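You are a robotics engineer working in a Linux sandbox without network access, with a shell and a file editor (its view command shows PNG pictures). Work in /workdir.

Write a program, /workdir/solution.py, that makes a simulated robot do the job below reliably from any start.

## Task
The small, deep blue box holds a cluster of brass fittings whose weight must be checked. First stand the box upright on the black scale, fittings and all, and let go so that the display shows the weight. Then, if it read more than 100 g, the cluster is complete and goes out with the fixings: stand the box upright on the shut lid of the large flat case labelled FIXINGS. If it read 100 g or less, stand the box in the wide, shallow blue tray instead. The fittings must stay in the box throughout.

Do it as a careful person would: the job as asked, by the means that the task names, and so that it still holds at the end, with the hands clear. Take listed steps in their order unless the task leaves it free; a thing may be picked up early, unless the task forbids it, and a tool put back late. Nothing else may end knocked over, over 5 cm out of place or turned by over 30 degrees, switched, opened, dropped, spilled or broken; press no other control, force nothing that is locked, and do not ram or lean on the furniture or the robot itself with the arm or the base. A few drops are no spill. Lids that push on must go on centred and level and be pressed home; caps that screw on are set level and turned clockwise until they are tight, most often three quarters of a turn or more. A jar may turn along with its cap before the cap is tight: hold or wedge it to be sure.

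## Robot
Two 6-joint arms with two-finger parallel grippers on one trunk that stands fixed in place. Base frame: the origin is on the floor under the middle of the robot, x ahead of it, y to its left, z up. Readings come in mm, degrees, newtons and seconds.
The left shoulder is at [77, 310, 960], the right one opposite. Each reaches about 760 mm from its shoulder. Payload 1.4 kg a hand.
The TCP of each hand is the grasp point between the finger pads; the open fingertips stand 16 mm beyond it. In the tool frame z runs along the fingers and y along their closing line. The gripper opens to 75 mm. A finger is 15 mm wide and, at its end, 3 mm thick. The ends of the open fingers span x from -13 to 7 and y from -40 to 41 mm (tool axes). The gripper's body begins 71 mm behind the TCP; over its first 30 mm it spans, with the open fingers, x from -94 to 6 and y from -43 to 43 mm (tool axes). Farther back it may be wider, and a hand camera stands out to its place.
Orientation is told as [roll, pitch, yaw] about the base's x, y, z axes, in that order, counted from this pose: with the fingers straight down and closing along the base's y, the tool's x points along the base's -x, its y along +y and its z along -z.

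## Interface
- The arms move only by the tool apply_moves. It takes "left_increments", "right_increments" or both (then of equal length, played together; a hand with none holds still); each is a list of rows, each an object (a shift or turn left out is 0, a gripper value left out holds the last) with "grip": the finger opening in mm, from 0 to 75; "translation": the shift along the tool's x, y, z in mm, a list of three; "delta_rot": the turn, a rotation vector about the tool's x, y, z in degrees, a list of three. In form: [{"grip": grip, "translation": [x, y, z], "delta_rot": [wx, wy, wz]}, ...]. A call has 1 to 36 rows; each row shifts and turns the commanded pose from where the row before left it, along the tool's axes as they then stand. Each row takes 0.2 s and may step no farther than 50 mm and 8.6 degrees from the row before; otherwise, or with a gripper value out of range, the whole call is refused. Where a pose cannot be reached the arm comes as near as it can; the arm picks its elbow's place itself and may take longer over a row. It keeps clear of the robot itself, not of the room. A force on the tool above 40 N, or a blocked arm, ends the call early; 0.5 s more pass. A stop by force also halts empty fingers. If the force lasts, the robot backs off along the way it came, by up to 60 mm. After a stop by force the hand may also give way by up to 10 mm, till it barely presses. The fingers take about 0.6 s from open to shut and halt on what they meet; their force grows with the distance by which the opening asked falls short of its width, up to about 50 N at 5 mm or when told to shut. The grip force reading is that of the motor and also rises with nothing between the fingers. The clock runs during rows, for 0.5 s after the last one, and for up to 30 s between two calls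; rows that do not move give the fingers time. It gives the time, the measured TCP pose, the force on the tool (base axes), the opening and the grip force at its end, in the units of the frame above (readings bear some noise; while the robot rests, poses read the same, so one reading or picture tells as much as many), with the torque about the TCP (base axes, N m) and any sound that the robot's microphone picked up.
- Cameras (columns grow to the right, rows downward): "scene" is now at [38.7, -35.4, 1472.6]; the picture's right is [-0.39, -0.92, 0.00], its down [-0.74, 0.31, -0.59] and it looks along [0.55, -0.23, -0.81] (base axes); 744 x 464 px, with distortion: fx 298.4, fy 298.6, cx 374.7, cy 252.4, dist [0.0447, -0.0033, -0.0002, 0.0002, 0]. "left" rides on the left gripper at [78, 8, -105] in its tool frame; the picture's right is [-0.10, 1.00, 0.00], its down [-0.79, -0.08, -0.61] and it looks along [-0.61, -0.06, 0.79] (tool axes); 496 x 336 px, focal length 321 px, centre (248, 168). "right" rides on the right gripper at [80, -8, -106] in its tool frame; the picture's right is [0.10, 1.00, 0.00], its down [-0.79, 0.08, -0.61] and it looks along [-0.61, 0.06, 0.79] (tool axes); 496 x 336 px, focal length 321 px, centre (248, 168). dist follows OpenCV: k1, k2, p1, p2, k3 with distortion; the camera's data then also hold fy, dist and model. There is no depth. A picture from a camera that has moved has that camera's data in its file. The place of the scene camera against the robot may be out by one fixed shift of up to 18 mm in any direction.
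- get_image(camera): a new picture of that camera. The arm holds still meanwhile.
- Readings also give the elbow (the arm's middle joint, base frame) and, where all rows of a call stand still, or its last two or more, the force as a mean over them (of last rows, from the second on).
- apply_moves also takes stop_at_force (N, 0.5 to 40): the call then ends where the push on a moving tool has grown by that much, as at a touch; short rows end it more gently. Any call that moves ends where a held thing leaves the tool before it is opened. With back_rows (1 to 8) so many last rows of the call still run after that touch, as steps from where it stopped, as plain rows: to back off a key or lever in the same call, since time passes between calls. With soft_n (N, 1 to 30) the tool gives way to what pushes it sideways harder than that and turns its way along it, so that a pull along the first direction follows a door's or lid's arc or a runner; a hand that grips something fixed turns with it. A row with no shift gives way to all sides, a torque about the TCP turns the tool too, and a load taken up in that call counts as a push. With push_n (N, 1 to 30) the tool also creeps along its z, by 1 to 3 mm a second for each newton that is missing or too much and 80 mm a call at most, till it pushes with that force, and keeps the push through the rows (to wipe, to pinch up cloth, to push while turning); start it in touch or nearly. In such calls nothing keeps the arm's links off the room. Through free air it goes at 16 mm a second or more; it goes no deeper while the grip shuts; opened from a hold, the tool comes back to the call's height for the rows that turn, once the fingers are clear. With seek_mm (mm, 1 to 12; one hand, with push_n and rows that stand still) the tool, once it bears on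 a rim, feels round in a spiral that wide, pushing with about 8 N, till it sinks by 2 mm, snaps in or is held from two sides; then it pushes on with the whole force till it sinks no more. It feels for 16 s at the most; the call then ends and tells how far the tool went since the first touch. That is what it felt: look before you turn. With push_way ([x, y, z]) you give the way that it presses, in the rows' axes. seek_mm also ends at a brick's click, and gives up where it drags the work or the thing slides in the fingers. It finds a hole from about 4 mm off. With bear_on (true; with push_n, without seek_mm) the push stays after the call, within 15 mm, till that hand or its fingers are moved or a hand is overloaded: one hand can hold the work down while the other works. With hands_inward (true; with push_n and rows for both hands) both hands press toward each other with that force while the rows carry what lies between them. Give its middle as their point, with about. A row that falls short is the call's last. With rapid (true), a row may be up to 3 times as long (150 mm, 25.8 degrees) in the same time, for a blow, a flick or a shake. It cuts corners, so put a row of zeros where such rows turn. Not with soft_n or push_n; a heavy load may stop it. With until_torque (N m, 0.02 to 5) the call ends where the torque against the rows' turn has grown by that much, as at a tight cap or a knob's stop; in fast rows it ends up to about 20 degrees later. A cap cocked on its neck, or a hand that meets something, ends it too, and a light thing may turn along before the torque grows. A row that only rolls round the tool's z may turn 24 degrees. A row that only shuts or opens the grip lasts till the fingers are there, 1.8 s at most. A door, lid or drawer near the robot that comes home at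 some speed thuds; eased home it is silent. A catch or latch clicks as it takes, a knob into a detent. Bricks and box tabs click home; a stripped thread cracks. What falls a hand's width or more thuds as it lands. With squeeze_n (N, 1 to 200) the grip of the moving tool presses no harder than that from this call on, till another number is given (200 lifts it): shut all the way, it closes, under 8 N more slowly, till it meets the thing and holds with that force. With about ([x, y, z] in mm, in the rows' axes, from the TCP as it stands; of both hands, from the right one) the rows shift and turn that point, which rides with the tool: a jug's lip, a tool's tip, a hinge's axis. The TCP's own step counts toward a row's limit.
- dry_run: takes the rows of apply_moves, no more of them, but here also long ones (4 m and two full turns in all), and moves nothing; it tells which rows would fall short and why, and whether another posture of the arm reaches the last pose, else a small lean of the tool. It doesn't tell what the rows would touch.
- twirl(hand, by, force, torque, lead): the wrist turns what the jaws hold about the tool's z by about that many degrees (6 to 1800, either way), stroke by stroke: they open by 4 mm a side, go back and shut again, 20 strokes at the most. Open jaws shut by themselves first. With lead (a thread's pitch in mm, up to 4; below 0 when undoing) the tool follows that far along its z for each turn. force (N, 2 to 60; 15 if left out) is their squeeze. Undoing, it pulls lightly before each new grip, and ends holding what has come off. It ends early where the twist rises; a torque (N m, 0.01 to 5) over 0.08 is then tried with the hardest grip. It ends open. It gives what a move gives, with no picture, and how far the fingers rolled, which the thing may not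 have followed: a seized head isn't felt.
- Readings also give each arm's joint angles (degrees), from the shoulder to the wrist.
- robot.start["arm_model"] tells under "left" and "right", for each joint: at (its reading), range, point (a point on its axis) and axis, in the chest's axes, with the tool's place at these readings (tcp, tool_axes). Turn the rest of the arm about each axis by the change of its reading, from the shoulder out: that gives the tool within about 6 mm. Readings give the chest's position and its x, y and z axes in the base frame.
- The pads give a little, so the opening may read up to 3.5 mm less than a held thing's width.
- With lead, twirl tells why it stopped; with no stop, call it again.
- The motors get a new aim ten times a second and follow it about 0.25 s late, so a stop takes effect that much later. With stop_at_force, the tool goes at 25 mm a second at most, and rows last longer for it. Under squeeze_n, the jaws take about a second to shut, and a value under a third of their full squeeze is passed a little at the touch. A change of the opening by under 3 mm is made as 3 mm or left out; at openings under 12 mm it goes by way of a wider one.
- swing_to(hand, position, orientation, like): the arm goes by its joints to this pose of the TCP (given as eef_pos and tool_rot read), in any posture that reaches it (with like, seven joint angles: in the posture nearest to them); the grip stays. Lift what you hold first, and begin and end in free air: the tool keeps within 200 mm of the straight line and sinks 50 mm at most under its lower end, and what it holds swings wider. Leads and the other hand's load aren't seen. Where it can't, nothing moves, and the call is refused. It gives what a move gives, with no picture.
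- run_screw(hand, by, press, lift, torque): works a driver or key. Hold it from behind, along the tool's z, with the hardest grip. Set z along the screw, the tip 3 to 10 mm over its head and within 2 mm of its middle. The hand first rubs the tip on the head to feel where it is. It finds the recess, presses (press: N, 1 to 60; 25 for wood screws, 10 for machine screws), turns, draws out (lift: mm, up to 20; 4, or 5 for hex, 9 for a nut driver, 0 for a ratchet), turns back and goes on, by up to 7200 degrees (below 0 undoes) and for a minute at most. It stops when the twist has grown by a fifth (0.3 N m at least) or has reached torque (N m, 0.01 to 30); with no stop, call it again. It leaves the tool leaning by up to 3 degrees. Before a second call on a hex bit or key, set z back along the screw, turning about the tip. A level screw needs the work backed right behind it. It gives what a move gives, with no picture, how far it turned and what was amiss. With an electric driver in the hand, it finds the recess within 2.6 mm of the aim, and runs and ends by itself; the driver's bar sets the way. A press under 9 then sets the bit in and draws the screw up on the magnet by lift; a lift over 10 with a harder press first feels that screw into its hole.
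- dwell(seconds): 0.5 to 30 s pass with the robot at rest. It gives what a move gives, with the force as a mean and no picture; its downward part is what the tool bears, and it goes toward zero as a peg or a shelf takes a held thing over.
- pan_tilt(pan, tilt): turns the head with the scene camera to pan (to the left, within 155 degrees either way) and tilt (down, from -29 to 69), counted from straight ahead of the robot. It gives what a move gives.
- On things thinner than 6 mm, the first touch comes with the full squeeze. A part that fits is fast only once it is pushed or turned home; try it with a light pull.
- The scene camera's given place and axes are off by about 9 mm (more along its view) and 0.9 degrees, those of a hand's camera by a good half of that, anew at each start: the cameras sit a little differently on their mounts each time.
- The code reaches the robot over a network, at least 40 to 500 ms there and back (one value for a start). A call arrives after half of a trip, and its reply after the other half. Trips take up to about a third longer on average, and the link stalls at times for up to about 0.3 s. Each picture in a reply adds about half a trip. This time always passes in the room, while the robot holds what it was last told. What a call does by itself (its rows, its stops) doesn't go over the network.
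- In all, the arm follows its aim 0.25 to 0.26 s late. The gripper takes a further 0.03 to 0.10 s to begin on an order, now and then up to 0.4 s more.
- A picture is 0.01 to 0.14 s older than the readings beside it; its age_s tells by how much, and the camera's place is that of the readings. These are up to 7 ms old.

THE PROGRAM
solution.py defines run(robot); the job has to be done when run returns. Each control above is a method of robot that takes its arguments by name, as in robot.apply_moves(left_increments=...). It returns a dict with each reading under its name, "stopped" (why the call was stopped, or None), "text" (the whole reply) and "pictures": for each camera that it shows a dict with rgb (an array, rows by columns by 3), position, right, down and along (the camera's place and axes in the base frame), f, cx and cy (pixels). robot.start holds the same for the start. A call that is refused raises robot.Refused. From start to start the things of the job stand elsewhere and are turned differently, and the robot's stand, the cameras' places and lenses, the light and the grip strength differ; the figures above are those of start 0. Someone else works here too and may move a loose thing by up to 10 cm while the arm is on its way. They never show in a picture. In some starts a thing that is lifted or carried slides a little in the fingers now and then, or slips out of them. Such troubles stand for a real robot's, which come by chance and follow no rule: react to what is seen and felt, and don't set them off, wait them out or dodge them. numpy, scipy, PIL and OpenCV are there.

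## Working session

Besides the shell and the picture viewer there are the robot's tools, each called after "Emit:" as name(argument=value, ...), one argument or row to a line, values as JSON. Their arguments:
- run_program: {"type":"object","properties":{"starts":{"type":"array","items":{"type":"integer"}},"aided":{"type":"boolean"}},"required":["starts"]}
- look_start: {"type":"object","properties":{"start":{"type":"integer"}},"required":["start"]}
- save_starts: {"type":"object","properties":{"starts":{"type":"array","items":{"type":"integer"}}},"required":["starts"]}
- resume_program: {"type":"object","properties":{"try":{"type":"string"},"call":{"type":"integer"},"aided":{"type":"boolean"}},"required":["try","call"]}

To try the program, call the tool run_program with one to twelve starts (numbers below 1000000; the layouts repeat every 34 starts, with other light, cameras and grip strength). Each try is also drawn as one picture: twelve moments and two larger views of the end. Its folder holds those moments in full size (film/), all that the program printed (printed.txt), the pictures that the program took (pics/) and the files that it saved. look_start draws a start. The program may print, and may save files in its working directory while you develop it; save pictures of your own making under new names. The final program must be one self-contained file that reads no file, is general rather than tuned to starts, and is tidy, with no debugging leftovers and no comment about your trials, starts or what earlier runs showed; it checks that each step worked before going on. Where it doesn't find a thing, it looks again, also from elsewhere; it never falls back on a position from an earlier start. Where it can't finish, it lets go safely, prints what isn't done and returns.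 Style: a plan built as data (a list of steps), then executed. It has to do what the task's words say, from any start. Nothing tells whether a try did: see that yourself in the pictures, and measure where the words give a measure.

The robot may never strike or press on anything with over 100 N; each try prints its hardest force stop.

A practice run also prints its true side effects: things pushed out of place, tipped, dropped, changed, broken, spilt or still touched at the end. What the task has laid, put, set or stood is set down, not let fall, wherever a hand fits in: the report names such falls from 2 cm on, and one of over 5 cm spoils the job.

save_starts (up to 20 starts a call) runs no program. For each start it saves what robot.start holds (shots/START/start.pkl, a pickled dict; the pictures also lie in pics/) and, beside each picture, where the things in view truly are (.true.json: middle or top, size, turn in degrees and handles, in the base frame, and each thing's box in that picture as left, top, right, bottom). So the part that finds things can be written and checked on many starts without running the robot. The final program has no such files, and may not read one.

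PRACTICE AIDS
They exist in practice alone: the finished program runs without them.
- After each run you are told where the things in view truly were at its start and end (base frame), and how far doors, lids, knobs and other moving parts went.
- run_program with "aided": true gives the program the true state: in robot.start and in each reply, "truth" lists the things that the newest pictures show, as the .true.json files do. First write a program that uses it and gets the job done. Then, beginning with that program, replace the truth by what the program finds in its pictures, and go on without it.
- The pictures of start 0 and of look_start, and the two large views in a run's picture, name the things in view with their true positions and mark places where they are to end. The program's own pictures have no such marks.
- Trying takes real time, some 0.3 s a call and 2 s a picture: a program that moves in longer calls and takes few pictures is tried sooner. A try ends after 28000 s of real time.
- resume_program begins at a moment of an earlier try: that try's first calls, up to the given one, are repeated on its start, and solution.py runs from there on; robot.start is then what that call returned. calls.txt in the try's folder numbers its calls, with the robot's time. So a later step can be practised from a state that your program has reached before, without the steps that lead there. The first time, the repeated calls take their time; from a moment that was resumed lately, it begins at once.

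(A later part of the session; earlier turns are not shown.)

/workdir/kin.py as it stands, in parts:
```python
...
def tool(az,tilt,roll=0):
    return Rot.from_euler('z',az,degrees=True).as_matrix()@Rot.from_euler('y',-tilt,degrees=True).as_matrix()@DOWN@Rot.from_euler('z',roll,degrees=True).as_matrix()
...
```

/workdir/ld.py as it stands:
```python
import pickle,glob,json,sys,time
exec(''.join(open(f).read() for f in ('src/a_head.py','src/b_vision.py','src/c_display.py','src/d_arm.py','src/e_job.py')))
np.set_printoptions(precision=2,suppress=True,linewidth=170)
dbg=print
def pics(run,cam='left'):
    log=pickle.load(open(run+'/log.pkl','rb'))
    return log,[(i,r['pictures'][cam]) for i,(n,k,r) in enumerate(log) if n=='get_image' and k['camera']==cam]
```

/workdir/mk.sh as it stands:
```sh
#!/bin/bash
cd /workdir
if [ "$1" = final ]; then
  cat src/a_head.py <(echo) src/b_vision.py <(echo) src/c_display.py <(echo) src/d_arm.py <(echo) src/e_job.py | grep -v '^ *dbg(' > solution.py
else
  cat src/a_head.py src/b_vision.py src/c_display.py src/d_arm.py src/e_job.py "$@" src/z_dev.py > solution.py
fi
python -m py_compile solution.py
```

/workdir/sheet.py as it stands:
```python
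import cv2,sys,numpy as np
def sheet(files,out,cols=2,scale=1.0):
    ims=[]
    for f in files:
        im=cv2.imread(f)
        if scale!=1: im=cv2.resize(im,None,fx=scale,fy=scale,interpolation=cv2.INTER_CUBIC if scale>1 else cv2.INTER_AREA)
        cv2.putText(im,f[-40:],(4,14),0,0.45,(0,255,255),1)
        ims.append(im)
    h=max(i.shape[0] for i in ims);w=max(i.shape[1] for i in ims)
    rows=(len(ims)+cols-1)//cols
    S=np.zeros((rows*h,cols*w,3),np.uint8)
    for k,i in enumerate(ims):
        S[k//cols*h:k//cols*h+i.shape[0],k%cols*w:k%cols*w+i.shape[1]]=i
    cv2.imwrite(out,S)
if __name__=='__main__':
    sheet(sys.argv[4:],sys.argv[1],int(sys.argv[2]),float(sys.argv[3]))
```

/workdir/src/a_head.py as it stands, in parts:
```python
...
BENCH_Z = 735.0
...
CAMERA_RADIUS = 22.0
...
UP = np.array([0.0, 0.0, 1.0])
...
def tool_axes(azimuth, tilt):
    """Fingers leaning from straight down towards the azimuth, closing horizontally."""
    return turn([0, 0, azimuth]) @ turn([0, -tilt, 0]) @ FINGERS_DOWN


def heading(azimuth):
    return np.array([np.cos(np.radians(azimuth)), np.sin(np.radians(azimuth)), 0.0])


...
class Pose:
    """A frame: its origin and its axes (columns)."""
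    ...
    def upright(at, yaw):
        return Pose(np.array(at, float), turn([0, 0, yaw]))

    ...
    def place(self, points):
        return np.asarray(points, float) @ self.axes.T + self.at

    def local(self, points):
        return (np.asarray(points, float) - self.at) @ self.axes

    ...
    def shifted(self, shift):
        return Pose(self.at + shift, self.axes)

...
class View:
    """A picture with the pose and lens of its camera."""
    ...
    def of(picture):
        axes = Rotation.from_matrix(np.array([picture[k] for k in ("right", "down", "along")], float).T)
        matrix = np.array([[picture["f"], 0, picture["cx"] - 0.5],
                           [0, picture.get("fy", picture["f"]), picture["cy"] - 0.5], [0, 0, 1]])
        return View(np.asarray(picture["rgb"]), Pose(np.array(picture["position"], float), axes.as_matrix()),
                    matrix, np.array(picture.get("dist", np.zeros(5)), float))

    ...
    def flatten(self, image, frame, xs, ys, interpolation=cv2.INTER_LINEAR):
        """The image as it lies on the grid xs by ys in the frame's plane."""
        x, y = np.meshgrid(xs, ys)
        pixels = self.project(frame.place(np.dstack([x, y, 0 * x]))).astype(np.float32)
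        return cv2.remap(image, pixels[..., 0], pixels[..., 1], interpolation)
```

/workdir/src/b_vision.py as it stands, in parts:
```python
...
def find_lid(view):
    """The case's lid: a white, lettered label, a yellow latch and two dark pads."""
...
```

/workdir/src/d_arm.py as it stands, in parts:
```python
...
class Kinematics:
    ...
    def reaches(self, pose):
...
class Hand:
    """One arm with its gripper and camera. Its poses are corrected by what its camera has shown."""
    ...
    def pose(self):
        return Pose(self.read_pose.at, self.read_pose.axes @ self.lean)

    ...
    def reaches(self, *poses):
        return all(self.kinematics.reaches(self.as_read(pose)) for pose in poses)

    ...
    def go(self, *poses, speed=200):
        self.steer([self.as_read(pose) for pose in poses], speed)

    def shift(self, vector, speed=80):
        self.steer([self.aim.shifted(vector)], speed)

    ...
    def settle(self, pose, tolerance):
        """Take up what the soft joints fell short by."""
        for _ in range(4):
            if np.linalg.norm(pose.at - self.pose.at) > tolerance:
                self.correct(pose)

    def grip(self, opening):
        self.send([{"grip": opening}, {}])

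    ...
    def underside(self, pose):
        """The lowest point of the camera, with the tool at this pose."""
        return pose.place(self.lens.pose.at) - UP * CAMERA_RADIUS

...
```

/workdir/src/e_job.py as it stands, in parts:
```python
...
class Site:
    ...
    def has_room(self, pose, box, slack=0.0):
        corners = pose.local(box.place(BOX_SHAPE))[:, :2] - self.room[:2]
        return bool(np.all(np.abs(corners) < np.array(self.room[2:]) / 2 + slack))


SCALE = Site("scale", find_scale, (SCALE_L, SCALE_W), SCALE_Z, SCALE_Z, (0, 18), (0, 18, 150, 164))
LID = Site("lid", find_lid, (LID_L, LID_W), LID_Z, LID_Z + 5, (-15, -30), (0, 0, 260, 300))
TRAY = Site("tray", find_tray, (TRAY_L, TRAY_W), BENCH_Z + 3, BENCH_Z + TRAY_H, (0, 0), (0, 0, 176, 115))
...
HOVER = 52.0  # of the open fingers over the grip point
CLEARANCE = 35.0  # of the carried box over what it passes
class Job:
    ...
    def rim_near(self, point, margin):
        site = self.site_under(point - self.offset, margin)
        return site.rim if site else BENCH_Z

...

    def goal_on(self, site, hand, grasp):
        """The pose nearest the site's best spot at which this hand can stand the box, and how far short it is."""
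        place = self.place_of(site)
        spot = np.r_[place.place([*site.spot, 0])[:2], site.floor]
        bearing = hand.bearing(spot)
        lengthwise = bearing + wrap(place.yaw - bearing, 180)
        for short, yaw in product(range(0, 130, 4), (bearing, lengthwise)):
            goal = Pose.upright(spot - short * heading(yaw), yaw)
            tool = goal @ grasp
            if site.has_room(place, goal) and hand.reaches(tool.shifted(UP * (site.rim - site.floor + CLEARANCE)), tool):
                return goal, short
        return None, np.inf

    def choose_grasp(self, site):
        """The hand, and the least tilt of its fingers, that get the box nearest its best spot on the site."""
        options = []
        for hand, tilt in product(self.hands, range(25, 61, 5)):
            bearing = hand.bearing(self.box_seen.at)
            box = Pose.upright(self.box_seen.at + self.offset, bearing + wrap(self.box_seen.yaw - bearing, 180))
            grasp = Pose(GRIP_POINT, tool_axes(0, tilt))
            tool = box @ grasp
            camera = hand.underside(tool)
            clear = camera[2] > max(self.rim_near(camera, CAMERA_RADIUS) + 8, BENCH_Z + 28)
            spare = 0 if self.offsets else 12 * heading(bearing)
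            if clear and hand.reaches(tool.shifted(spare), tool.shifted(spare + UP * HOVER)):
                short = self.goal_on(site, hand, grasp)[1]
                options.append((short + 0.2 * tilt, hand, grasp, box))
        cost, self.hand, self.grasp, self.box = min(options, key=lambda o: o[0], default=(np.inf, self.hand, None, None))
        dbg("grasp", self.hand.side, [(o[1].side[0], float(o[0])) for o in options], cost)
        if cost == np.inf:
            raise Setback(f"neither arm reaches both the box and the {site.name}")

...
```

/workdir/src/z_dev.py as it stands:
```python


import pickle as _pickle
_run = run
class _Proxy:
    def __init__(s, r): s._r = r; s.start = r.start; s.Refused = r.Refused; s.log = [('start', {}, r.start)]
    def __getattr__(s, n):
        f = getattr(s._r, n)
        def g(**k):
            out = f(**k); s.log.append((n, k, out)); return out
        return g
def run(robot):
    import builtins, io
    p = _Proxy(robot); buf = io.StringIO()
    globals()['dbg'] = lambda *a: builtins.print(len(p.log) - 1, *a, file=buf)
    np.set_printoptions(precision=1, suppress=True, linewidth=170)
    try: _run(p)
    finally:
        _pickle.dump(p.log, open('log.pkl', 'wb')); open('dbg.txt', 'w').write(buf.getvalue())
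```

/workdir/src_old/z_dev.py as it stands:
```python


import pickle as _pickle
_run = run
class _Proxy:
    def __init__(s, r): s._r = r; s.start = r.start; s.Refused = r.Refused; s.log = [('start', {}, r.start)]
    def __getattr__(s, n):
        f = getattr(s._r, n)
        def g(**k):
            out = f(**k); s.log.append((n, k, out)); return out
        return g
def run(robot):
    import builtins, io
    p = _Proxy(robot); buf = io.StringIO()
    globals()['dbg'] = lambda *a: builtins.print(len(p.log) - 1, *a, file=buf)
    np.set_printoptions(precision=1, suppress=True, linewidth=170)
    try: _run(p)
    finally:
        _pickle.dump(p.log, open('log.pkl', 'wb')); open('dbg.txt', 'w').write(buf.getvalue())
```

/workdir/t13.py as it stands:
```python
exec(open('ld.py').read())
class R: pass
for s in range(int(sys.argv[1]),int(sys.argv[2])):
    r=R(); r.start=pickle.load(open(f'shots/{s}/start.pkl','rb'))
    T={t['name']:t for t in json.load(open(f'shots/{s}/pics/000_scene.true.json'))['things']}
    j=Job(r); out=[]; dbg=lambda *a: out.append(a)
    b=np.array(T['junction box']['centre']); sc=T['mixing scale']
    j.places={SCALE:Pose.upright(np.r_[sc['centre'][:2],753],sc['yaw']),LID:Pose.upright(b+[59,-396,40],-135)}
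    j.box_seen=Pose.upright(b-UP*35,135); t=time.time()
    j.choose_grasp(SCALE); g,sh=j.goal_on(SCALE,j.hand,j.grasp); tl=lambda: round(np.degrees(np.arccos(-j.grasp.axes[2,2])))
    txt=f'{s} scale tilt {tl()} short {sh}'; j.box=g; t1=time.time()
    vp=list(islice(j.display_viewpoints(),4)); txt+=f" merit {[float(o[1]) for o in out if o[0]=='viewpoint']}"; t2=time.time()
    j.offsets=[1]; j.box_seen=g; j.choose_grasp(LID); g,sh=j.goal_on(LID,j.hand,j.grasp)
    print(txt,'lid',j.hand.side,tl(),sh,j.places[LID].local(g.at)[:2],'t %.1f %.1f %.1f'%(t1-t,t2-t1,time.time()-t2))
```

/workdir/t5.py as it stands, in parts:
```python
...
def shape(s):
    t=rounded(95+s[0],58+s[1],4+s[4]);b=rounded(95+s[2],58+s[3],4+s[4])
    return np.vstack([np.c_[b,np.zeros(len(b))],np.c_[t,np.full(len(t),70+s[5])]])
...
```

```bash
cd /workdir; python - <<'E'
s=open('src/e_job.py').read()
s=s.replace('''    def goal_on(self, site, hand, grasp):''','''    def can_lower(self, hand, tool, height):
        """Whether the hand can come down to this pose from that much higher, its camera clear of what is below."""
        camera = hand.underside(tool)
        return (camera[2] > max(self.rim_near(camera, CAMERA_RADIUS) + 6, BENCH_Z + 22)
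                and hand.reaches(tool.shifted(UP * height), tool))

    def goal_on(self, site, hand, grasp):''')
s=s.replace('''            tool = goal @ grasp
            if site.has_room(place, goal) and hand.reaches(tool.shifted(UP * (site.rim - site.floor + CLEARANCE)), tool):
''','''            if site.has_room(place, goal) and self.can_lower(hand, goal @ grasp, site.rim - site.floor + CLEARANCE):
''')
s=s.replace('''            tool = box @ grasp
            camera = hand.underside(tool)
            clear = camera[2] > max(self.rim_near(camera, CAMERA_RADIUS) + 8, BENCH_Z + 28)
            spare = 0 if self.offsets else 12 * heading(bearing)
            if clear and hand.reaches(tool.shifted(spare), tool.shifted(spare + UP * HOVER)):
''','''            if self.can_lower(hand, box @ grasp, HOVER):
''')
s=s.replace("range(25, 61, 5)","range(25, 66, 5)").replace("LID_Z + 5, (-15, -30), (0, 0, 260, 300)","LID_Z, (-15, -30), (0, 0, 260, 330)")
open('src/e_job.py','w').write(s)
E
python t13.py 0 34 | cut -d' ' -f1-6,12-
```

```text
0 scale tilt 35 short 0 lid left 60 20 [-16.87 -49.91] t 0.1 1.0 0.8
1 scale tilt 25 short 0 lid left 55 0 [-15. -30.] t 0.1 0.5 0.7
2 scale tilt 50 short 0 lid left 60 20 [-16.86 -49.91] t 0.3 0.4 0.3
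3 scale tilt 35 short 0 lid left 60 16 [-15.39 -46.  ] t 0.1 0.4 0.8
4 scale tilt 45 short 0 lid left 60 16 [-14.3  -45.98] t 0.3 0.4 0.5
5 scale tilt 35 short 0 lid left 60 68 [-16.57 -97.98] t 0.1 1.1 1.2
6 scale tilt 35 short 0 lid left 60 16 [-15.38 -46.  ] t 0.1 1.2 0.8
7 scale tilt 35 short 0 lid left 60 16 [-15.38 -46.  ] t 0.1 1.3 0.9
8 scale tilt 25 short 0 lid left 60 16 [-15.38 -46.  ] t 0.1 0.5 1.0
9 scale tilt 40 short 0 lid left 60 68 [-16.57 -97.98] t 0.3 0.4 1.0
10 scale tilt 25 short 0 lid left 55 0 [-15. -30.] t 0.0 0.4 0.7
11 scale tilt 35 short 0 lid left 60 16 [-14.3  -45.98] t 0.2 0.4 0.7
12 scale tilt 30 short 0 lid left 60 16 [-15.39 -46.  ] t 0.1 0.9 0.8
13 scale tilt 35 short 0 lid left 60 16 [-15.38 -46.  ] t 0.1 0.5 0.8
14 scale tilt 40 short 0 lid left 60 16 [-15.38 -46.  ] t 0.2 0.4 0.5
15 scale tilt 25 short 0 lid left 55 0 [-15. -30.] t 0.1 0.4 0.7
16 scale tilt 50 short 0 lid left 60 68 [-12.2  -97.94] t 0.3 2.1 0.8
17 scale tilt 50 short 0 lid left 60 68 [-12.22 -97.94] t 0.4 0.5 0.8
18 scale tilt 25 short 0 lid left 60 20 [-16.86 -49.91] t 0.1 0.6 1.1
19 scale tilt 35 short 0 lid left 60 68 [-20.89 -97.74] t 0.2 1.3 1.0
20 scale tilt 25 short 0 lid left 60 20 [-16.87 -49.91] t 0.0 0.4 1.2
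21 scale tilt 30 short 0 lid left 60 20 [-16.86 -49.91] t 0.1 0.3 1.0
22 scale tilt 40 short 0 lid left 60 68 [-16.59 -97.98] t 0.2 0.4 1.0
23 scale tilt 25 short 0 lid left 60 20 [-16.86 -49.91] t 0.0 0.5 1.2
24 scale tilt 35 short 0 lid left 55 0 [-15. -30.] t 0.1 0.8 0.4
25 scale tilt 25 short 0 lid left 55 0 [-15. -30.] t 0.1 0.4 0.7
26 scale tilt 40 short 0 lid left 55 0 [-15. -30.] t 0.2 0.4 0.2
27 scale tilt 40 short 0 lid left 60 20 [-16.86 -49.91] t 0.2 1.1 0.7
28 scale tilt 45 short 0 lid left 60 68 [-16.59 -97.98] t 0.3 2.2 0.8
29 scale tilt 35 short 0 lid left 55 0 [-15. -30.] t 0.1 0.6 0.3
30 scale tilt 35 short 0 lid left 60 20 [-16.86 -49.91] t 0.1 0.9 0.8
31 scale tilt 25 short 0 lid left 60 68 [-20.88 -97.75] t 0.0 0.7 1.4
32 scale tilt 35 short 0 lid left 60 16 [-15.38 -46.  ] t 0.2 0.4 0.6
33 scale tilt 45 short 0 lid left 60 16 [-15.39 -46.  ] t 0.2 0.4 0.5
```

```bash
cd /workdir; ./mk.sh
```

```text
(no output)
```

Emit:
run_program(
  starts=[5,1],
  aided=true,
)

```text
start 5: the program ran to its end; ended at 117 s after 86 calls; force stops 0; side effects: none; picture: runs/008_start5/film.png
truly, at the start (base frame, mm): junction box middle [551.0, 99.0, 770.0], turned 135.0 degrees; mixing scale middle [676.0, 197.0, 744.0], turned 38.0 degrees; organizer lid middle [610.0, -297.0, 799.0], turned to -0.0 degrees (shut 0.0, open 110.0); organizer latch middle [439.0, -227.0, 794.0], turned to -0.0 degrees (shut 0.0, open 70.0); abrasive disc middle [343.0, -138.0, 766.0], turned 135.0 degrees; abrasive disc carton middle [325.0, -163.0, 750.0], turned -135.0 degrees; masking tape roll middle [435.0, -46.0, 759.0], turned 135.0 degrees; wire nut middle [477.0, -322.0, 751.0], turned -177.0 degrees; corner bracket middle [534.0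, -265.0, 759.0], turned 149.0 degrees; corner bracket middle [576.0, -223.0, 759.0], turned 164.0 degrees; screw organizer middle [609.0, -298.0, 766.0], turned -135.0 degrees; driver bit middle [675.0, -123.0, 742.0], turned 135.0 degrees; brass tee middle [562.0, 86.0, 746.0], turned 135.0 degrees; wire nut middle [590.0, -435.0, 751.0], turned 140.0 degrees; corner bracket middle [647.0, -378.0, 759.0], turned 142.0 degrees
truly, at the end (base frame, mm): junction box middle [563.0, -210.0, 843.0], turned 134.0 degrees; mixing scale middle [676.0, 197.0, 744.0], turned 38.0 degrees; organizer lid middle [610.0, -297.0, 799.0], turned to -0.0 degrees (shut 0.0, open 110.0); wire nut middle [477.0, -322.0, 751.0], turned -177.0 degrees
truly, parts that move: organizer lid turns from 0 (shut) to 110 (open) degrees: -0 at the start, -0 to -0 on the way, -0 at the end; organizer latch turns from 0 (shut) to 70 (open) degrees: -0 at the start, -0 to -0 on the way, -0 at the end; mixing scale tare button slides from 0 (shut) to 2 (open) mm: -0 at the start, -0 to -0 on the way, -0 at the end
The scale reads 130 g.
Done.

start 1: the program ran to its end; ended at 138 s after 87 calls; force stops 0; side effects: none; picture: runs/008_start1/film.png
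truly, at the start (base frame, mm): junction box middle [480.0, 170.0, 770.0], turned 135.0 degrees; mixing scale middle [602.0, 291.0, 744.0], turned 70.0 degrees; organizer lid middle [539.0, -226.0, 799.0], turned to -0.0 degrees (shut 0.0, open 110.0); organizer latch middle [368.0, -156.0, 794.0], turned to -0.0 degrees (shut 0.0, open 70.0); abrasive disc middle [272.0, -67.0, 766.0], turned 135.0 degrees; abrasive disc carton middle [255.0, -92.0, 750.0], turned -135.0 degrees; masking tape roll middle [364.0, 25.0, 759.0], turned 135.0 degrees; wire nut middle [407.0, -251.0, 751.0], turned -177.0 degrees; corner bracket middle [463.0, -194.0, 759.0], turned 149.0 degrees; brass tee middle [492.0, 157.0, 746.0], turned 135.0 degrees; corner bracket middle [506.0, -152.0, 759.0], turned 164.0 degrees; driver bit middle [562.0, -95.0, 742.0], turned 135.0 degrees; screw organizer middle [539.0, -228.0, 766.0], turned -135.0 degrees; driver bit middle [604.0, -53.0, 742.0], turned 135.0 degrees; wire nut middle [520.0, -364.0, 751.0], turned 140.0 degrees; corner bracket middle [576.0, -308.0, 759.0], turned 142.0 degrees
truly, at the end (base frame, mm): junction box middle [532.0, -201.0, 845.0], turned 131.0 degrees; mixing scale middle [602.0, 291.0, 744.0], turned 70.0 degrees; organizer lid middle [539.0, -226.0, 799.0], turned to -0.0 degrees (shut 0.0, open 110.0); wire nut middle [477.0, -407.0, 751.0], turned -179.0 degrees
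truly, parts that move: organizer lid turns from 0 (shut) to 110 (open) degrees: -0 at the start, -0 to -0 on the way, -0 at the end; organizer latch turns from 0 (shut) to 70 (open) degrees: -0 at the start, -0 to -0 on the way, -0 at the end; mixing scale tare button slides from 0 (shut) to 2 (open) mm: -0 at the start, -0 to -0 on the way, -0 at the end
The scale reads 130 g.
Done.
```

```bash
cd /workdir; cat runs/008_start5/dbg.txt | cut -c1-220; grep -E "landed|goal|grasp|offset" runs/008_start1/dbg.txt | cut -c1-200
```

```text
0 STEP calibrate
4 calibrate right [ 0.8 -1.2  8.1] 0.73
6 calibrate left [ 2.8 -2.2 -5.1] 0.96
6 STEP survey
8 scale 0.84 [664.3 203.8 753. ] 40
8 lid 0.98 [ 609.8 -289.3  810. ] -135
8 head box 753.0 0.82 0.77 [535.3 104.3 753. ] 138
8 head box 810.0 0.72 0.46 [505.9  97.8 810. ] 158
8 head box 738.0 0.83 0.94 [546.7 108.  738. ] 136
8 head box 735.0 0.83 0.8 [549. 108. 735.] 136
8 STEP choose_grasp
8 grasp left [('l', 17.0), ('l', 6.0), ('l', 7.0), ('l', 8.0), ('l', 9.0), ('l', 10.0), ('l', 11.0)] 6.0
8 STEP sight_box
11 coarse 0.66 [557.4  88.5 735. ] -44.1
11 see box [552.4  93.5 736.3] -44.8 share 0.97 lean [ 1.   2.5 -1.7]
11 offset [  3.4 -14.5   0. ] False
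12 follow (135.0, 98.0) 0.89 0.89 (array([0., 0., 0.]), 0)
12 STEP grip_box
15 see box [550.9  93.5 740.5] -44.9 share 1.0 lean [ 0.7  2.9 -1.6]
21 in fingers 0 [-0.  -0.2 -0.3 -0.1  0.   0.3] 0.91 box [550.5  93.8 739.9] [  0.3   0.  -45. ]
21 at grip [-0.1 -0.3 -0.5] [ 0.5  0.1 -0.2]
22 grip 57.4 49.8
22 STEP carry
22 goal [656. 203. 753.] 0 [ 0. 18.  0.]
26 in fingers 0 [-1.5 -0.3 -0.1 -0.7  0.2 -0.3] 0.78 box [546.4  95.6 784.5] [  0.7   1.  -44.6]
26 in fingers 6 [-4.1 -0.4 -5.1 -0.7 -0.1 -0.3] 0.78 box [546.5  95.4 784.2] [  0.6   0.7 -44.6]
26 in fingers 12 [ -7.   -0.5 -10.2  -0.7  -0.2  -0.4] 0.79 box [546.6  95.4 784.1] [  0.6   0.6 -44.5]
26 in fingers 18 [ 3.7 -0.5 11.3 -0.4  5.1  0. ] 0.61 box [542.6  99.  753.8] [  2.6   5.6 -45. ]
29 in fingers 0 [-0.9 -0.1 -1.5  0.5  1.3  0.3] 0.93 box [655.1 205.8 796.5] [-0.1  1.9 -9.9]
30 follow (170.0, 220.0) 0.62 0.62 (array([0., 0., 0.]), 0)
30 STEP stand_on
35 landed [658.9 205.  759.7] [-0.2  1.2 -9.8] [-3.2 -3.3 -0.8 -0.7] pressing [4.1 2.2 8.6]
41 coarse 0.74 [662.4 206.1 753. ] -9.8
41 see box [660.6 206.2 758.1] -9.5 share 0.98 lean [ 0.3  2.6 -1.4]
41 STEP read_display
41 viewpoint 1.16 [685.1 111.8 930.6] [ 643.6  204.  1024.2]
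44 read 130 False
44 viewpoint 1.11 [700.8 129.2 909.9] [646.7 229.1 987.8]
47 read 130 False
47 STEP survey
50 follow (170.0, 220.0) 0.65 0.65 (array([0., 0., 0.]), 0)
50 follow (412.0, 336.0) 0.97 0.97 (array([0., 0., 0.]), 0)
50 follow (200.0, 135.0) 0.91 0.91 (array([0., 0., 0.]), 0)
50 head box 753.0 0.79 1.0 [654.2 213.2 753. ] 171
50 head box 810.0 0.83 0.75 [610.3 197.2 810. ] 178
50 head box 738.0 0.73 1.0 [667.6 217.8 738. ] 170
50 head box 735.0 0.72 1.0 [669.9 218.6 735. ] 169
50 STEP choose_grasp
50 grasp left [('l', inf), ('l', inf), ('l', inf), ('l', inf), ('l', inf), ('l', 95.0), ('l', 76.0)] 76.0
50 STEP sight_box
53 coarse 0.73 [661.5 201.9 753. ] -8.9
53 see box [660.2 203.1 758. ] -9.6 share 0.98 lean [ 0.2  2.2 -1.6]
53 offset [  6.  -10.1   0. ] True
53 STEP grip_box
56 see box [656.3 204.  763.1] -9.7 share 0.92 lean [-0.2  3.  -1.1]
62 in fingers 0 [ 9.8 -2.6 -7.8  0.   0.1  0.2] 0.79 box [644.4 203.7 757.9] [ 0.2  0.  -9.8]
62 in fingers 6 [  4.6  -2.6 -10.6  -0.    0.3   0.2] 0.79 box [644.3 203.7 757.8] [ 0.2  0.3 -9.7]
62 in fingers 12 [ 4.8 -2.1 -9.4 -0.3  1.6 -0.3] 0.42 box [643.7 204.  750.9] [ 0.   1.6 -9.3]
62 in fingers 18 [ 8.3 -1.  -2.1  0.4  8.3 -1.6] 0.36 box [640.  204.  738.1] [-0.9  8.5 -9.2]
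62 at grip [ 0.5 -0.2 -1.6] [ 9.1 -2.4 -8.8]
63 grip 57.4 49.4
63 STEP carry
63 goal [ 552.6 -212.8  810. ] 76 [ -16.5 -106.     0. ]
67 in fingers 0 [-9.4 -0.8  4.7  0.4 -3.3  0.4] 0.81 box [656.  203.  846.1] [  0.   -2.6 -10.4]
73 in fingers 0 [-0.6  0.2  1.  -0.   0.9 -0.4] 0.77 box [ 553.4 -215.   851.9] [ -0.    0.6 -46. ]
73 in fingers 6 [-5.7  0.2 -2.2  0.   0.8 -0.4] 0.77 box [ 553.4 -215.   851.9] [ -0.1   0.5 -46. ]
73 in fingers 12 [-0.6  0.1  1.   0.2  0.8 -0.3] 0.6 box [ 553.2 -215.1  840. ] [ -0.1   0.5 -46.3]
73 in fingers 18 [-0.6  0.2  1.   0.3  0.5 -0.4] 0.62 box [ 553.2 -215.3  834. ] [ -0.3   0.3 -46.3]
74 follow (412.0, 336.0) 0.64 0.64 (array([0., 0., 0.]), 0)
74 STEP stand_on
77 landed [ 561.5 -224.   826.4] [ -1.9  -3.7 -46.1] [-0.7 -0.6] pressing [7.7 0.2 9.8]
83 coarse 0.62 [ 557.  -223.6  810. ] -61.1
83 see box [ 560.9 -216.9  816.2] -45.6 share 0.86 lean [ 0.   6.  -1.1]
83 STEP confirm
86 follow (170.0, 220.0) 0.81 0.81 (array([0., 0., 0.]), 0)
86 follow (412.0, 336.0) 0.81 0.81 (array([0., 0., 0.]), 0)
86 follow (200.0, 135.0) 0.91 0.91 (array([0., 0., 0.]), 0)
86 head box 753.0 0.65 0.78 [ 609.3 -213.1  753. ] 132
86 head box 810.0 0.75 0.91 [ 564.1 -196.5  810. ] 137
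86 head box 738.0 0.57 0.82 [ 620.6 -217.   738. ] 130
86 head box 735.0 0.55 0.84 [ 622. -218.  735.] 129
8 STEP choose_grasp
8 grasp left [('l', 5.0), ('l', 6.0), ('l', 7.0), ('l', 8.0), ('l', 9.0), ('l', 10.0), ('l', 11.0)] 5.0
11 offset [ 5.8 -7.4 -0. ] False
20 goal [580.6 295.4 753. ] 0 [ 0. 18.  0.]
36 landed [583.5 294.4 752.7] [-0.8 -0.5 -2.5] [-3.7 -4.1 -3.6 -4.7 -2.9 -0.4 -0.1] pressing [ 2.7  0.1 13.6]
51 STEP choose_grasp
51 grasp left [('l', inf), ('l', inf), ('l', 79.0), ('l', 56.0), ('l', 37.0), ('l', 18.0), ('l', 11.0), ('l', 12.0)] 11.0
54 offset [ 6.7 -5.6 -0. ] True
64 goal [ 529.  -198.8  810. ] 0 [-15. -30.   0.]
78 landed [ 532.5 -204.   815.2] [ -0.3  -1.2 -47.6] [-4.8 -4.3 -2.3  0.3] pressing [7.6 4.7 7. ]
```

View /workdir/runs/008_start5/film.png

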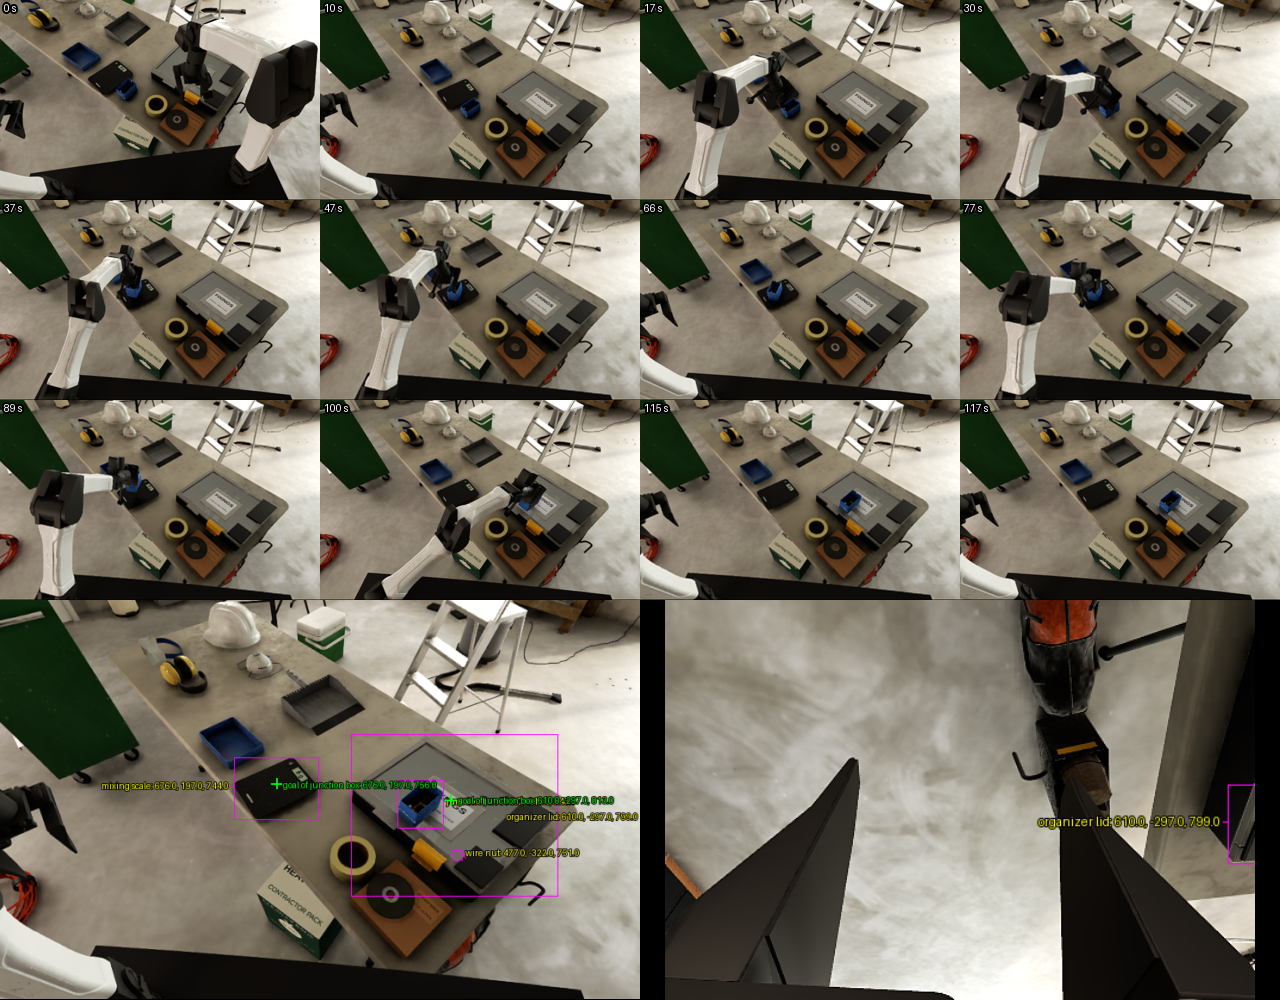

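```bash
cd /workdir; cat > tr.py <<'E'
import pickle,sys
log=pickle.load(open(sys.argv[1]+'/log.pkl','rb'))
last=None
for i,(n,k,r) in enumerate(log):
    t=[(x['centre'],x.get('yaw'),x.get('tilt')) for x in r.get('truth',[]) if x['name']=='junction box']
    if t and t!=last: print(i,n,t,r.get('left_eef_pos',''))
    last=t or last
E
python tr.py runs/008_start5 | tail -22; ls runs/008_start5/pics | grep png | tr '\n' ' '; P=runs/008_start5/pics; python sheet.py v/s1.png 3 1.0 $(ls $P/*left.png | tail -n +3)
```

```text
0 start [([551.0, 99.0, 770.0], 135.0, 0)] [263.1, 462.9, 961.7]
23 apply_moves [([540.0, 103.0, 795.0], 135.0, 3)] [535.2, 103.4, 818.0]
24 apply_moves [([546.0, 100.0, 813.0], 135.0, 1)] [540.9, 101.0, 835.8]
27 apply_moves [([656.0, 207.0, 824.0], 170.0, 1)] [648.5, 207.4, 846.9]
31 apply_moves [([655.0, 207.0, 796.0], 170.0, 1)] [647.9, 207.8, 817.8]
32 apply_moves [([655.0, 207.0, 793.0], 170.0, 1)] [647.6, 207.5, 814.6]
33 apply_moves [([656.0, 207.0, 789.0], 170.0, 1)] [648.6, 207.7, 811.3]
34 apply_moves [([658.0, 207.0, 788.0], 170.0, 0)] [650.6, 207.0, 810.5]
35 apply_moves [([659.0, 206.0, 788.0], 170.0, 0)] [651.7, 206.9, 809.8]
36 apply_moves [([659.0, 207.0, 788.0], 170.0, 0)] [651.5, 206.4, 810.8]
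63 apply_moves [([659.0, 206.0, 788.0], 170.0, 0)] [649.2, 205.4, 813.7]
64 apply_moves [([645.0, 207.0, 841.0], 170.0, 4)] [637.6, 207.8, 869.6]
65 apply_moves [([658.0, 205.0, 868.0], 170.0, 1)] [649.0, 204.9, 896.1]
68 apply_moves [([561.0, -194.0, 864.0], 135.0, 6)] [553.4, -201.2, 898.9]
69 apply_moves [([557.0, -202.0, 850.0], 134.0, 5)] [548.8, -207.8, 883.2]
70 apply_moves [([557.0, -204.0, 857.0], 134.0, 5)] [549.0, -209.2, 890.4]
71 apply_moves [([559.0, -205.0, 869.0], 134.0, 4)] [550.0, -210.4, 902.6]
75 apply_moves [([565.0, -212.0, 845.0], 134.0, 0)] [554.4, -215.3, 877.5]
77 apply_moves [([566.0, -213.0, 845.0], 134.0, 1)] [555.4, -216.6, 876.2]
79 apply_moves [([563.0, -210.0, 843.0], 134.0, 9)] [554.5, -215.4, 875.1]
000_left.png 000_right.png 000_scene.png 005_right.png 007_left.png 009_scene.png 013_left.png 014_scene.png 017_left.png 024_left.png 030_left.png 034_left.png 035_scene.png 048_left.png 052_left.png 055_left.png 059_scene.png 063_left.png 066_left.png 074_left.png 080_left.png 087_left.png 088_scene.png 098_left.png 102_scene.png 
```

View /workdir/v/s1.png

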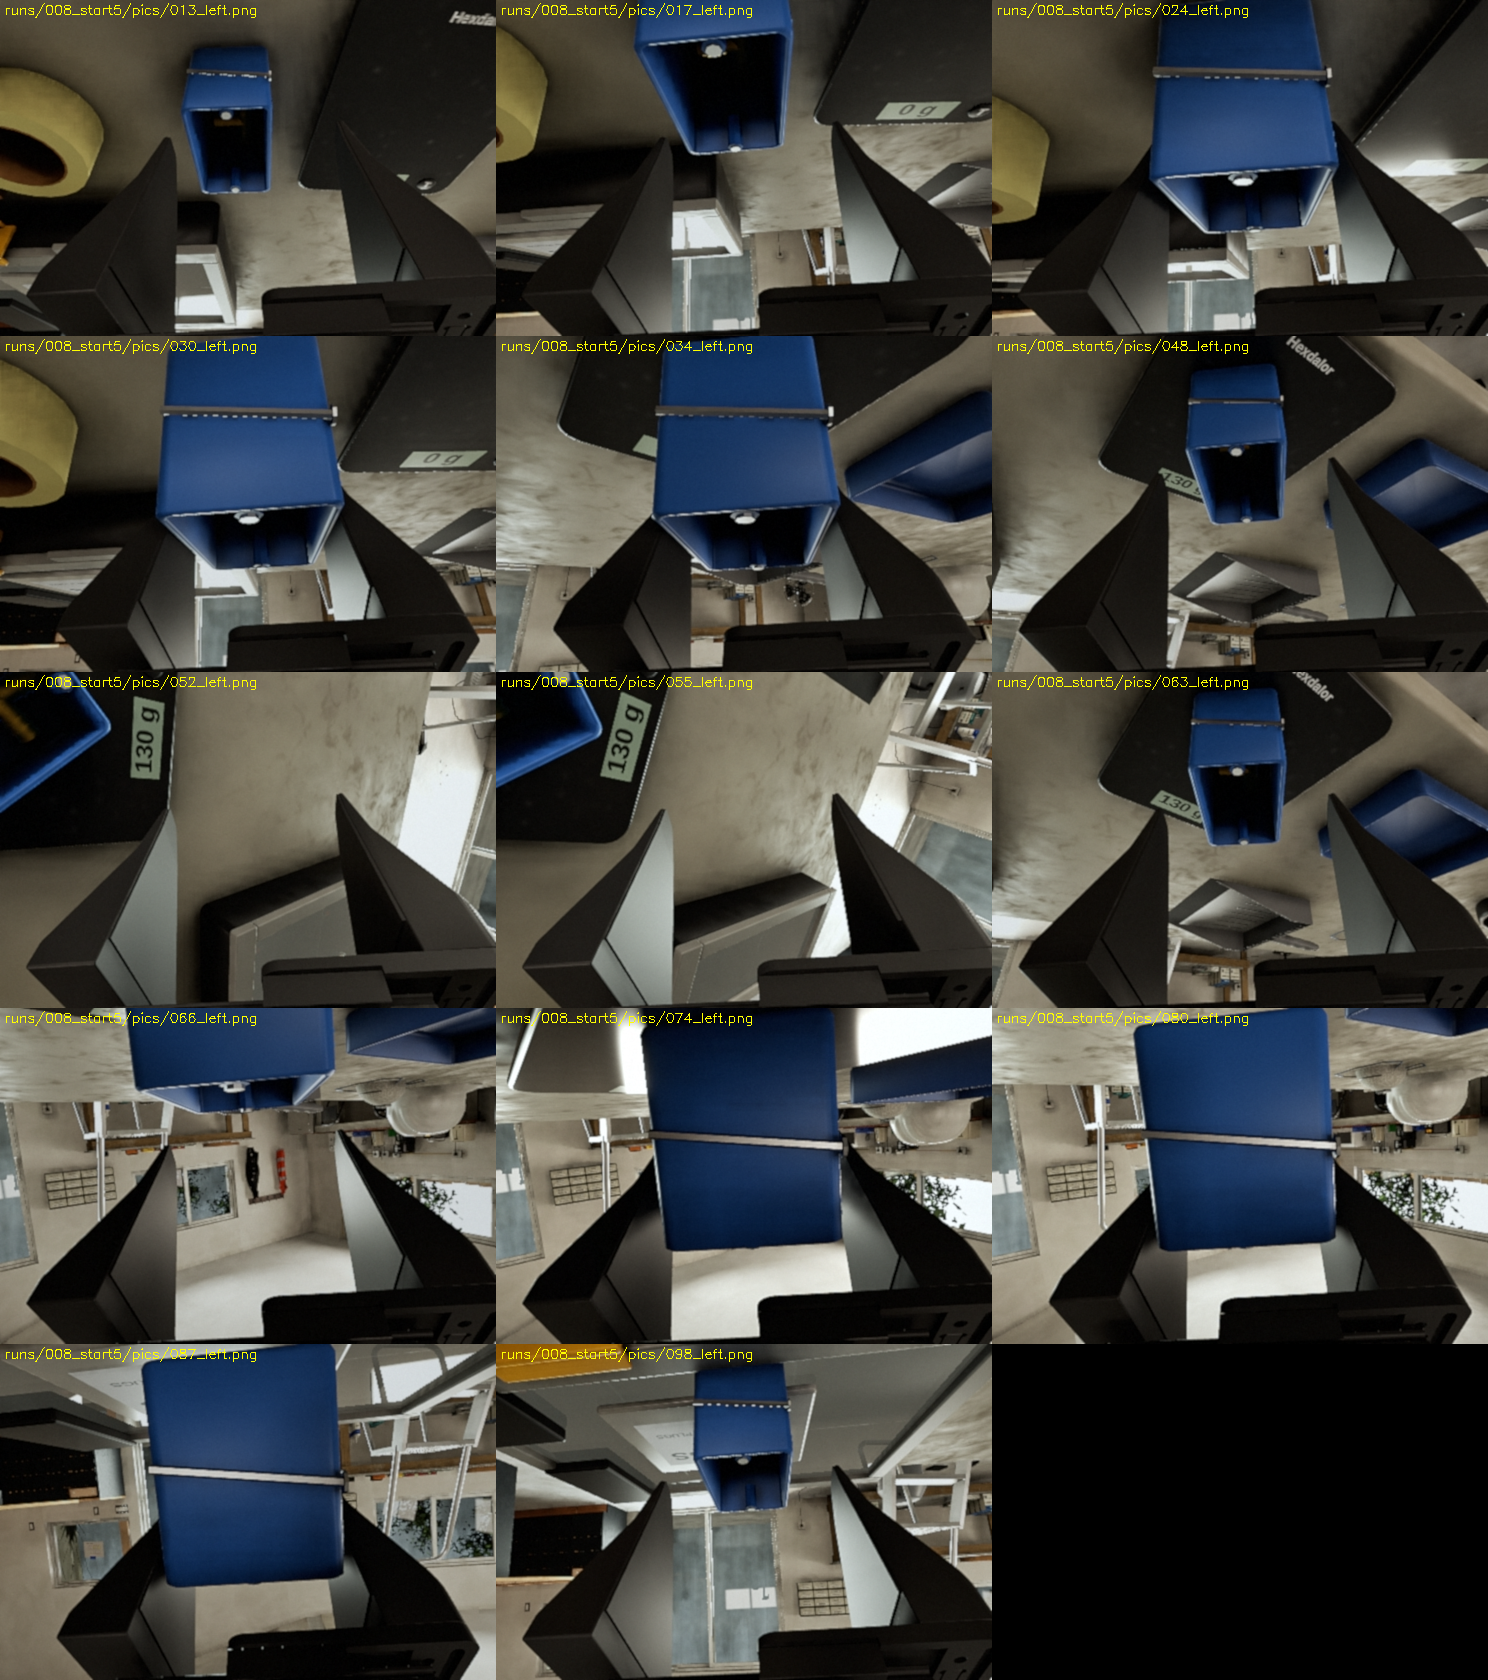

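```bash
cd /workdir; cat > t14.py <<'E'
exec(open('ld.py').read())
log,P=pics('runs/008_start5','scene'); v=View.of(P[0][1]); lid=find_lid(v)
xs=np.arange(-230,230,.5); ys=np.arange(200,-220,-.5)
def draw(im):
    im=np.ascontiguousarray(im[...,::-1])
    for y in range(-200,200,50): cv2.line(im,(0,int((200-y)*2)),(30,int((200-y)*2)),(0,255,255),1); cv2.putText(im,str(y),(32,int((200-y)*2)+4),0,.4,(0,255,255))
    for x in range(-200,201,50): cv2.line(im,(int((x+230)*2),0),(int((x+230)*2),30),(0,255,255),1); cv2.putText(im,str(x),(int((x+230)*2),42),0,.4,(0,255,255))
    return im
a=draw(v.flatten(np.clip(v.rgb*1.5,0,255).astype(np.uint8),lid,xs,ys,cv2.INTER_CUBIC))
im=cv2.imread('runs/008_start5/pics/098_left.png')[:170,60:400]
im=cv2.resize(cv2.rotate(im,cv2.ROTATE_180),None,fx=2.7,fy=2.7,interpolation=cv2.INTER_CUBIC)
S=np.zeros((a.shape[0]+im.shape[0],920,3),np.uint8); S[:a.shape[0]]=a; S[a.shape[0]:,:im.shape[1]]=im
cv2.imwrite('v/s1.png',S)
for i,(n,k,r) in enumerate(log):
    t=[(x['name'],x['centre']) for x in r.get('truth',[]) if 'brass' in x['name'] or 'junction' in x['name']]
    if len(t)>1 and n=='get_image': print(i,t)
E
python t14.py
```

```text
lid 0.98 [ 609.84 -289.32  810.  ] -135
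11 [('junction box', [551.0, 99.0, 770.0]), ('brass tee', [562.0, 86.0, 746.0])]
12 [('junction box', [551.0, 99.0, 770.0]), ('brass tee', [562.0, 86.0, 746.0])]
15 [('junction box', [551.0, 99.0, 770.0]), ('brass tee', [562.0, 86.0, 746.0])]
21 [('junction box', [551.0, 99.0, 770.0]), ('brass tee', [562.0, 86.0, 746.0])]
26 [('junction box', [546.0, 100.0, 813.0]), ('brass tee', [557.0, 87.0, 789.0])]
29 [('junction box', [656.0, 207.0, 824.0]), ('brass tee', [672.0, 203.0, 800.0])]
30 [('junction box', [656.0, 207.0, 824.0]), ('brass tee', [672.0, 203.0, 800.0])]
41 [('junction box', [659.0, 207.0, 788.0]), ('brass tee', [676.0, 202.0, 764.0])]
44 [('junction box', [659.0, 207.0, 788.0]), ('brass tee', [676.0, 202.0, 764.0])]
47 [('junction box', [659.0, 207.0, 788.0]), ('brass tee', [676.0, 202.0, 764.0])]
53 [('junction box', [659.0, 207.0, 788.0]), ('brass tee', [676.0, 202.0, 764.0])]
56 [('junction box', [659.0, 207.0, 788.0]), ('brass tee', [676.0, 202.0, 764.0])]
62 [('junction box', [659.0, 207.0, 788.0]), ('brass tee', [676.0, 202.0, 764.0])]
67 [('junction box', [658.0, 205.0, 868.0]), ('brass tee', [675.0, 201.0, 844.0])]
73 [('junction box', [559.0, -205.0, 869.0]), ('brass tee', [569.0, -217.0, 844.0])]
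```

View /workdir/v/s1.png

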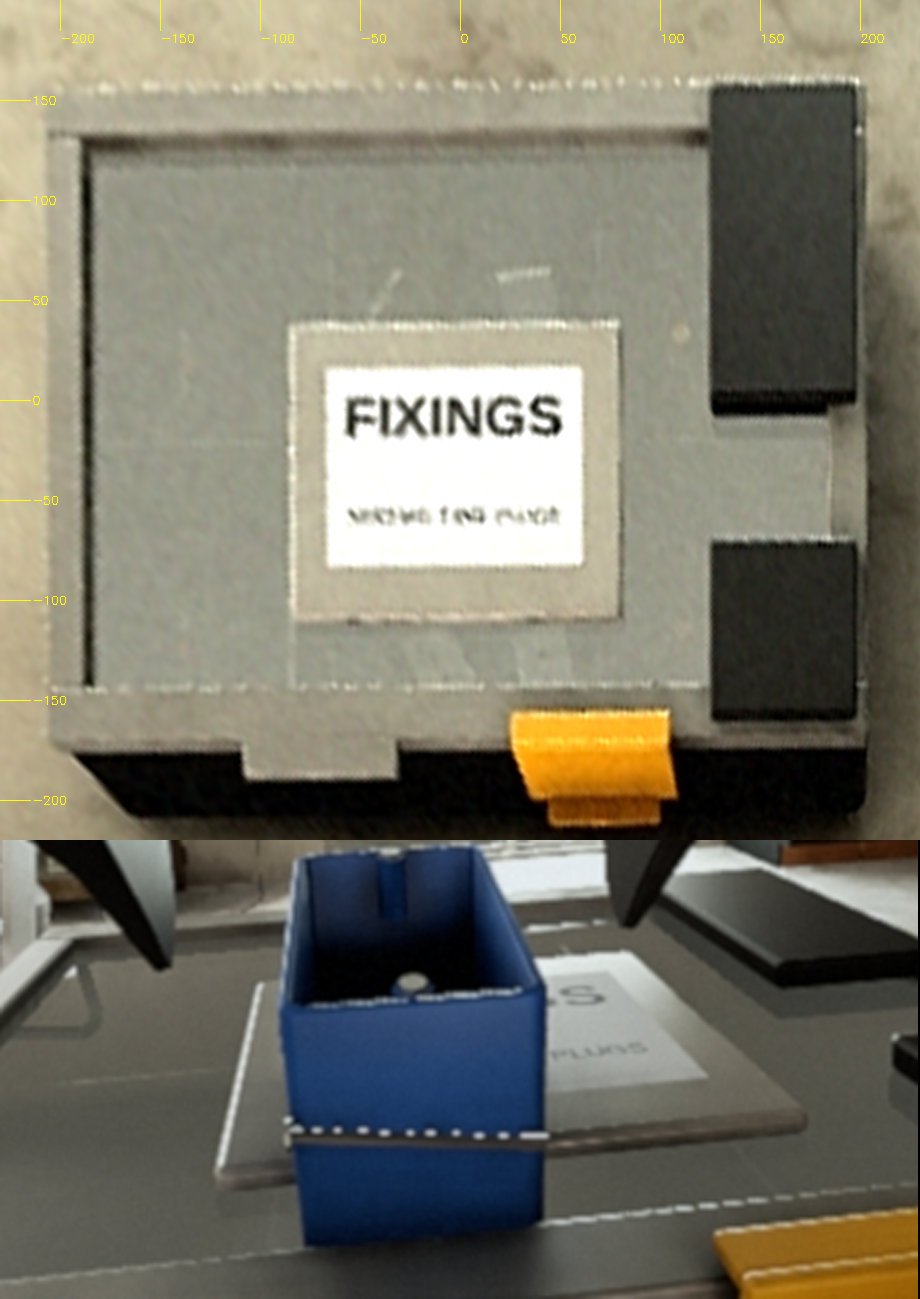

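```bash
cd /workdir; cat > e5.py <<'E'

def run(robot):
    R=Hand(robot,'right')
    T={t['name']:t for t in robot.start['truth']}
    lid=Pose.upright(np.r_[T['organizer lid']['centre'][:2],810],-135)
    R.grip(0)
    def probe(x,y):
        p=lid.place([x,y,16]); P=Pose(p,tool_axes(-45,10))
        R.go(P.shifted(UP*22)); R.settle(Pose(np.r_[p[:2],R.pose.at[2]],P.axes),2); R.shift(UP*(p[2]-24-R.aim.at[2]),speed=70)
        tip=R.pose.place([0,0,15]); R.shift(UP*50)
        dbg(x,y,lid.local(tip))
    for y in (-155,-130,-115,-100,-90,-80,-70,-60,-40,-20,0,20,35,50,65,80,100): probe(-15,y)
    for x in (-190,-160,-130,-100,-90,-75,-60,-40,20,50,70,90,110): probe(x,-50)
    R.shift(UP*100)
E
./mk.sh e5.py
```

```text
(no output)
```

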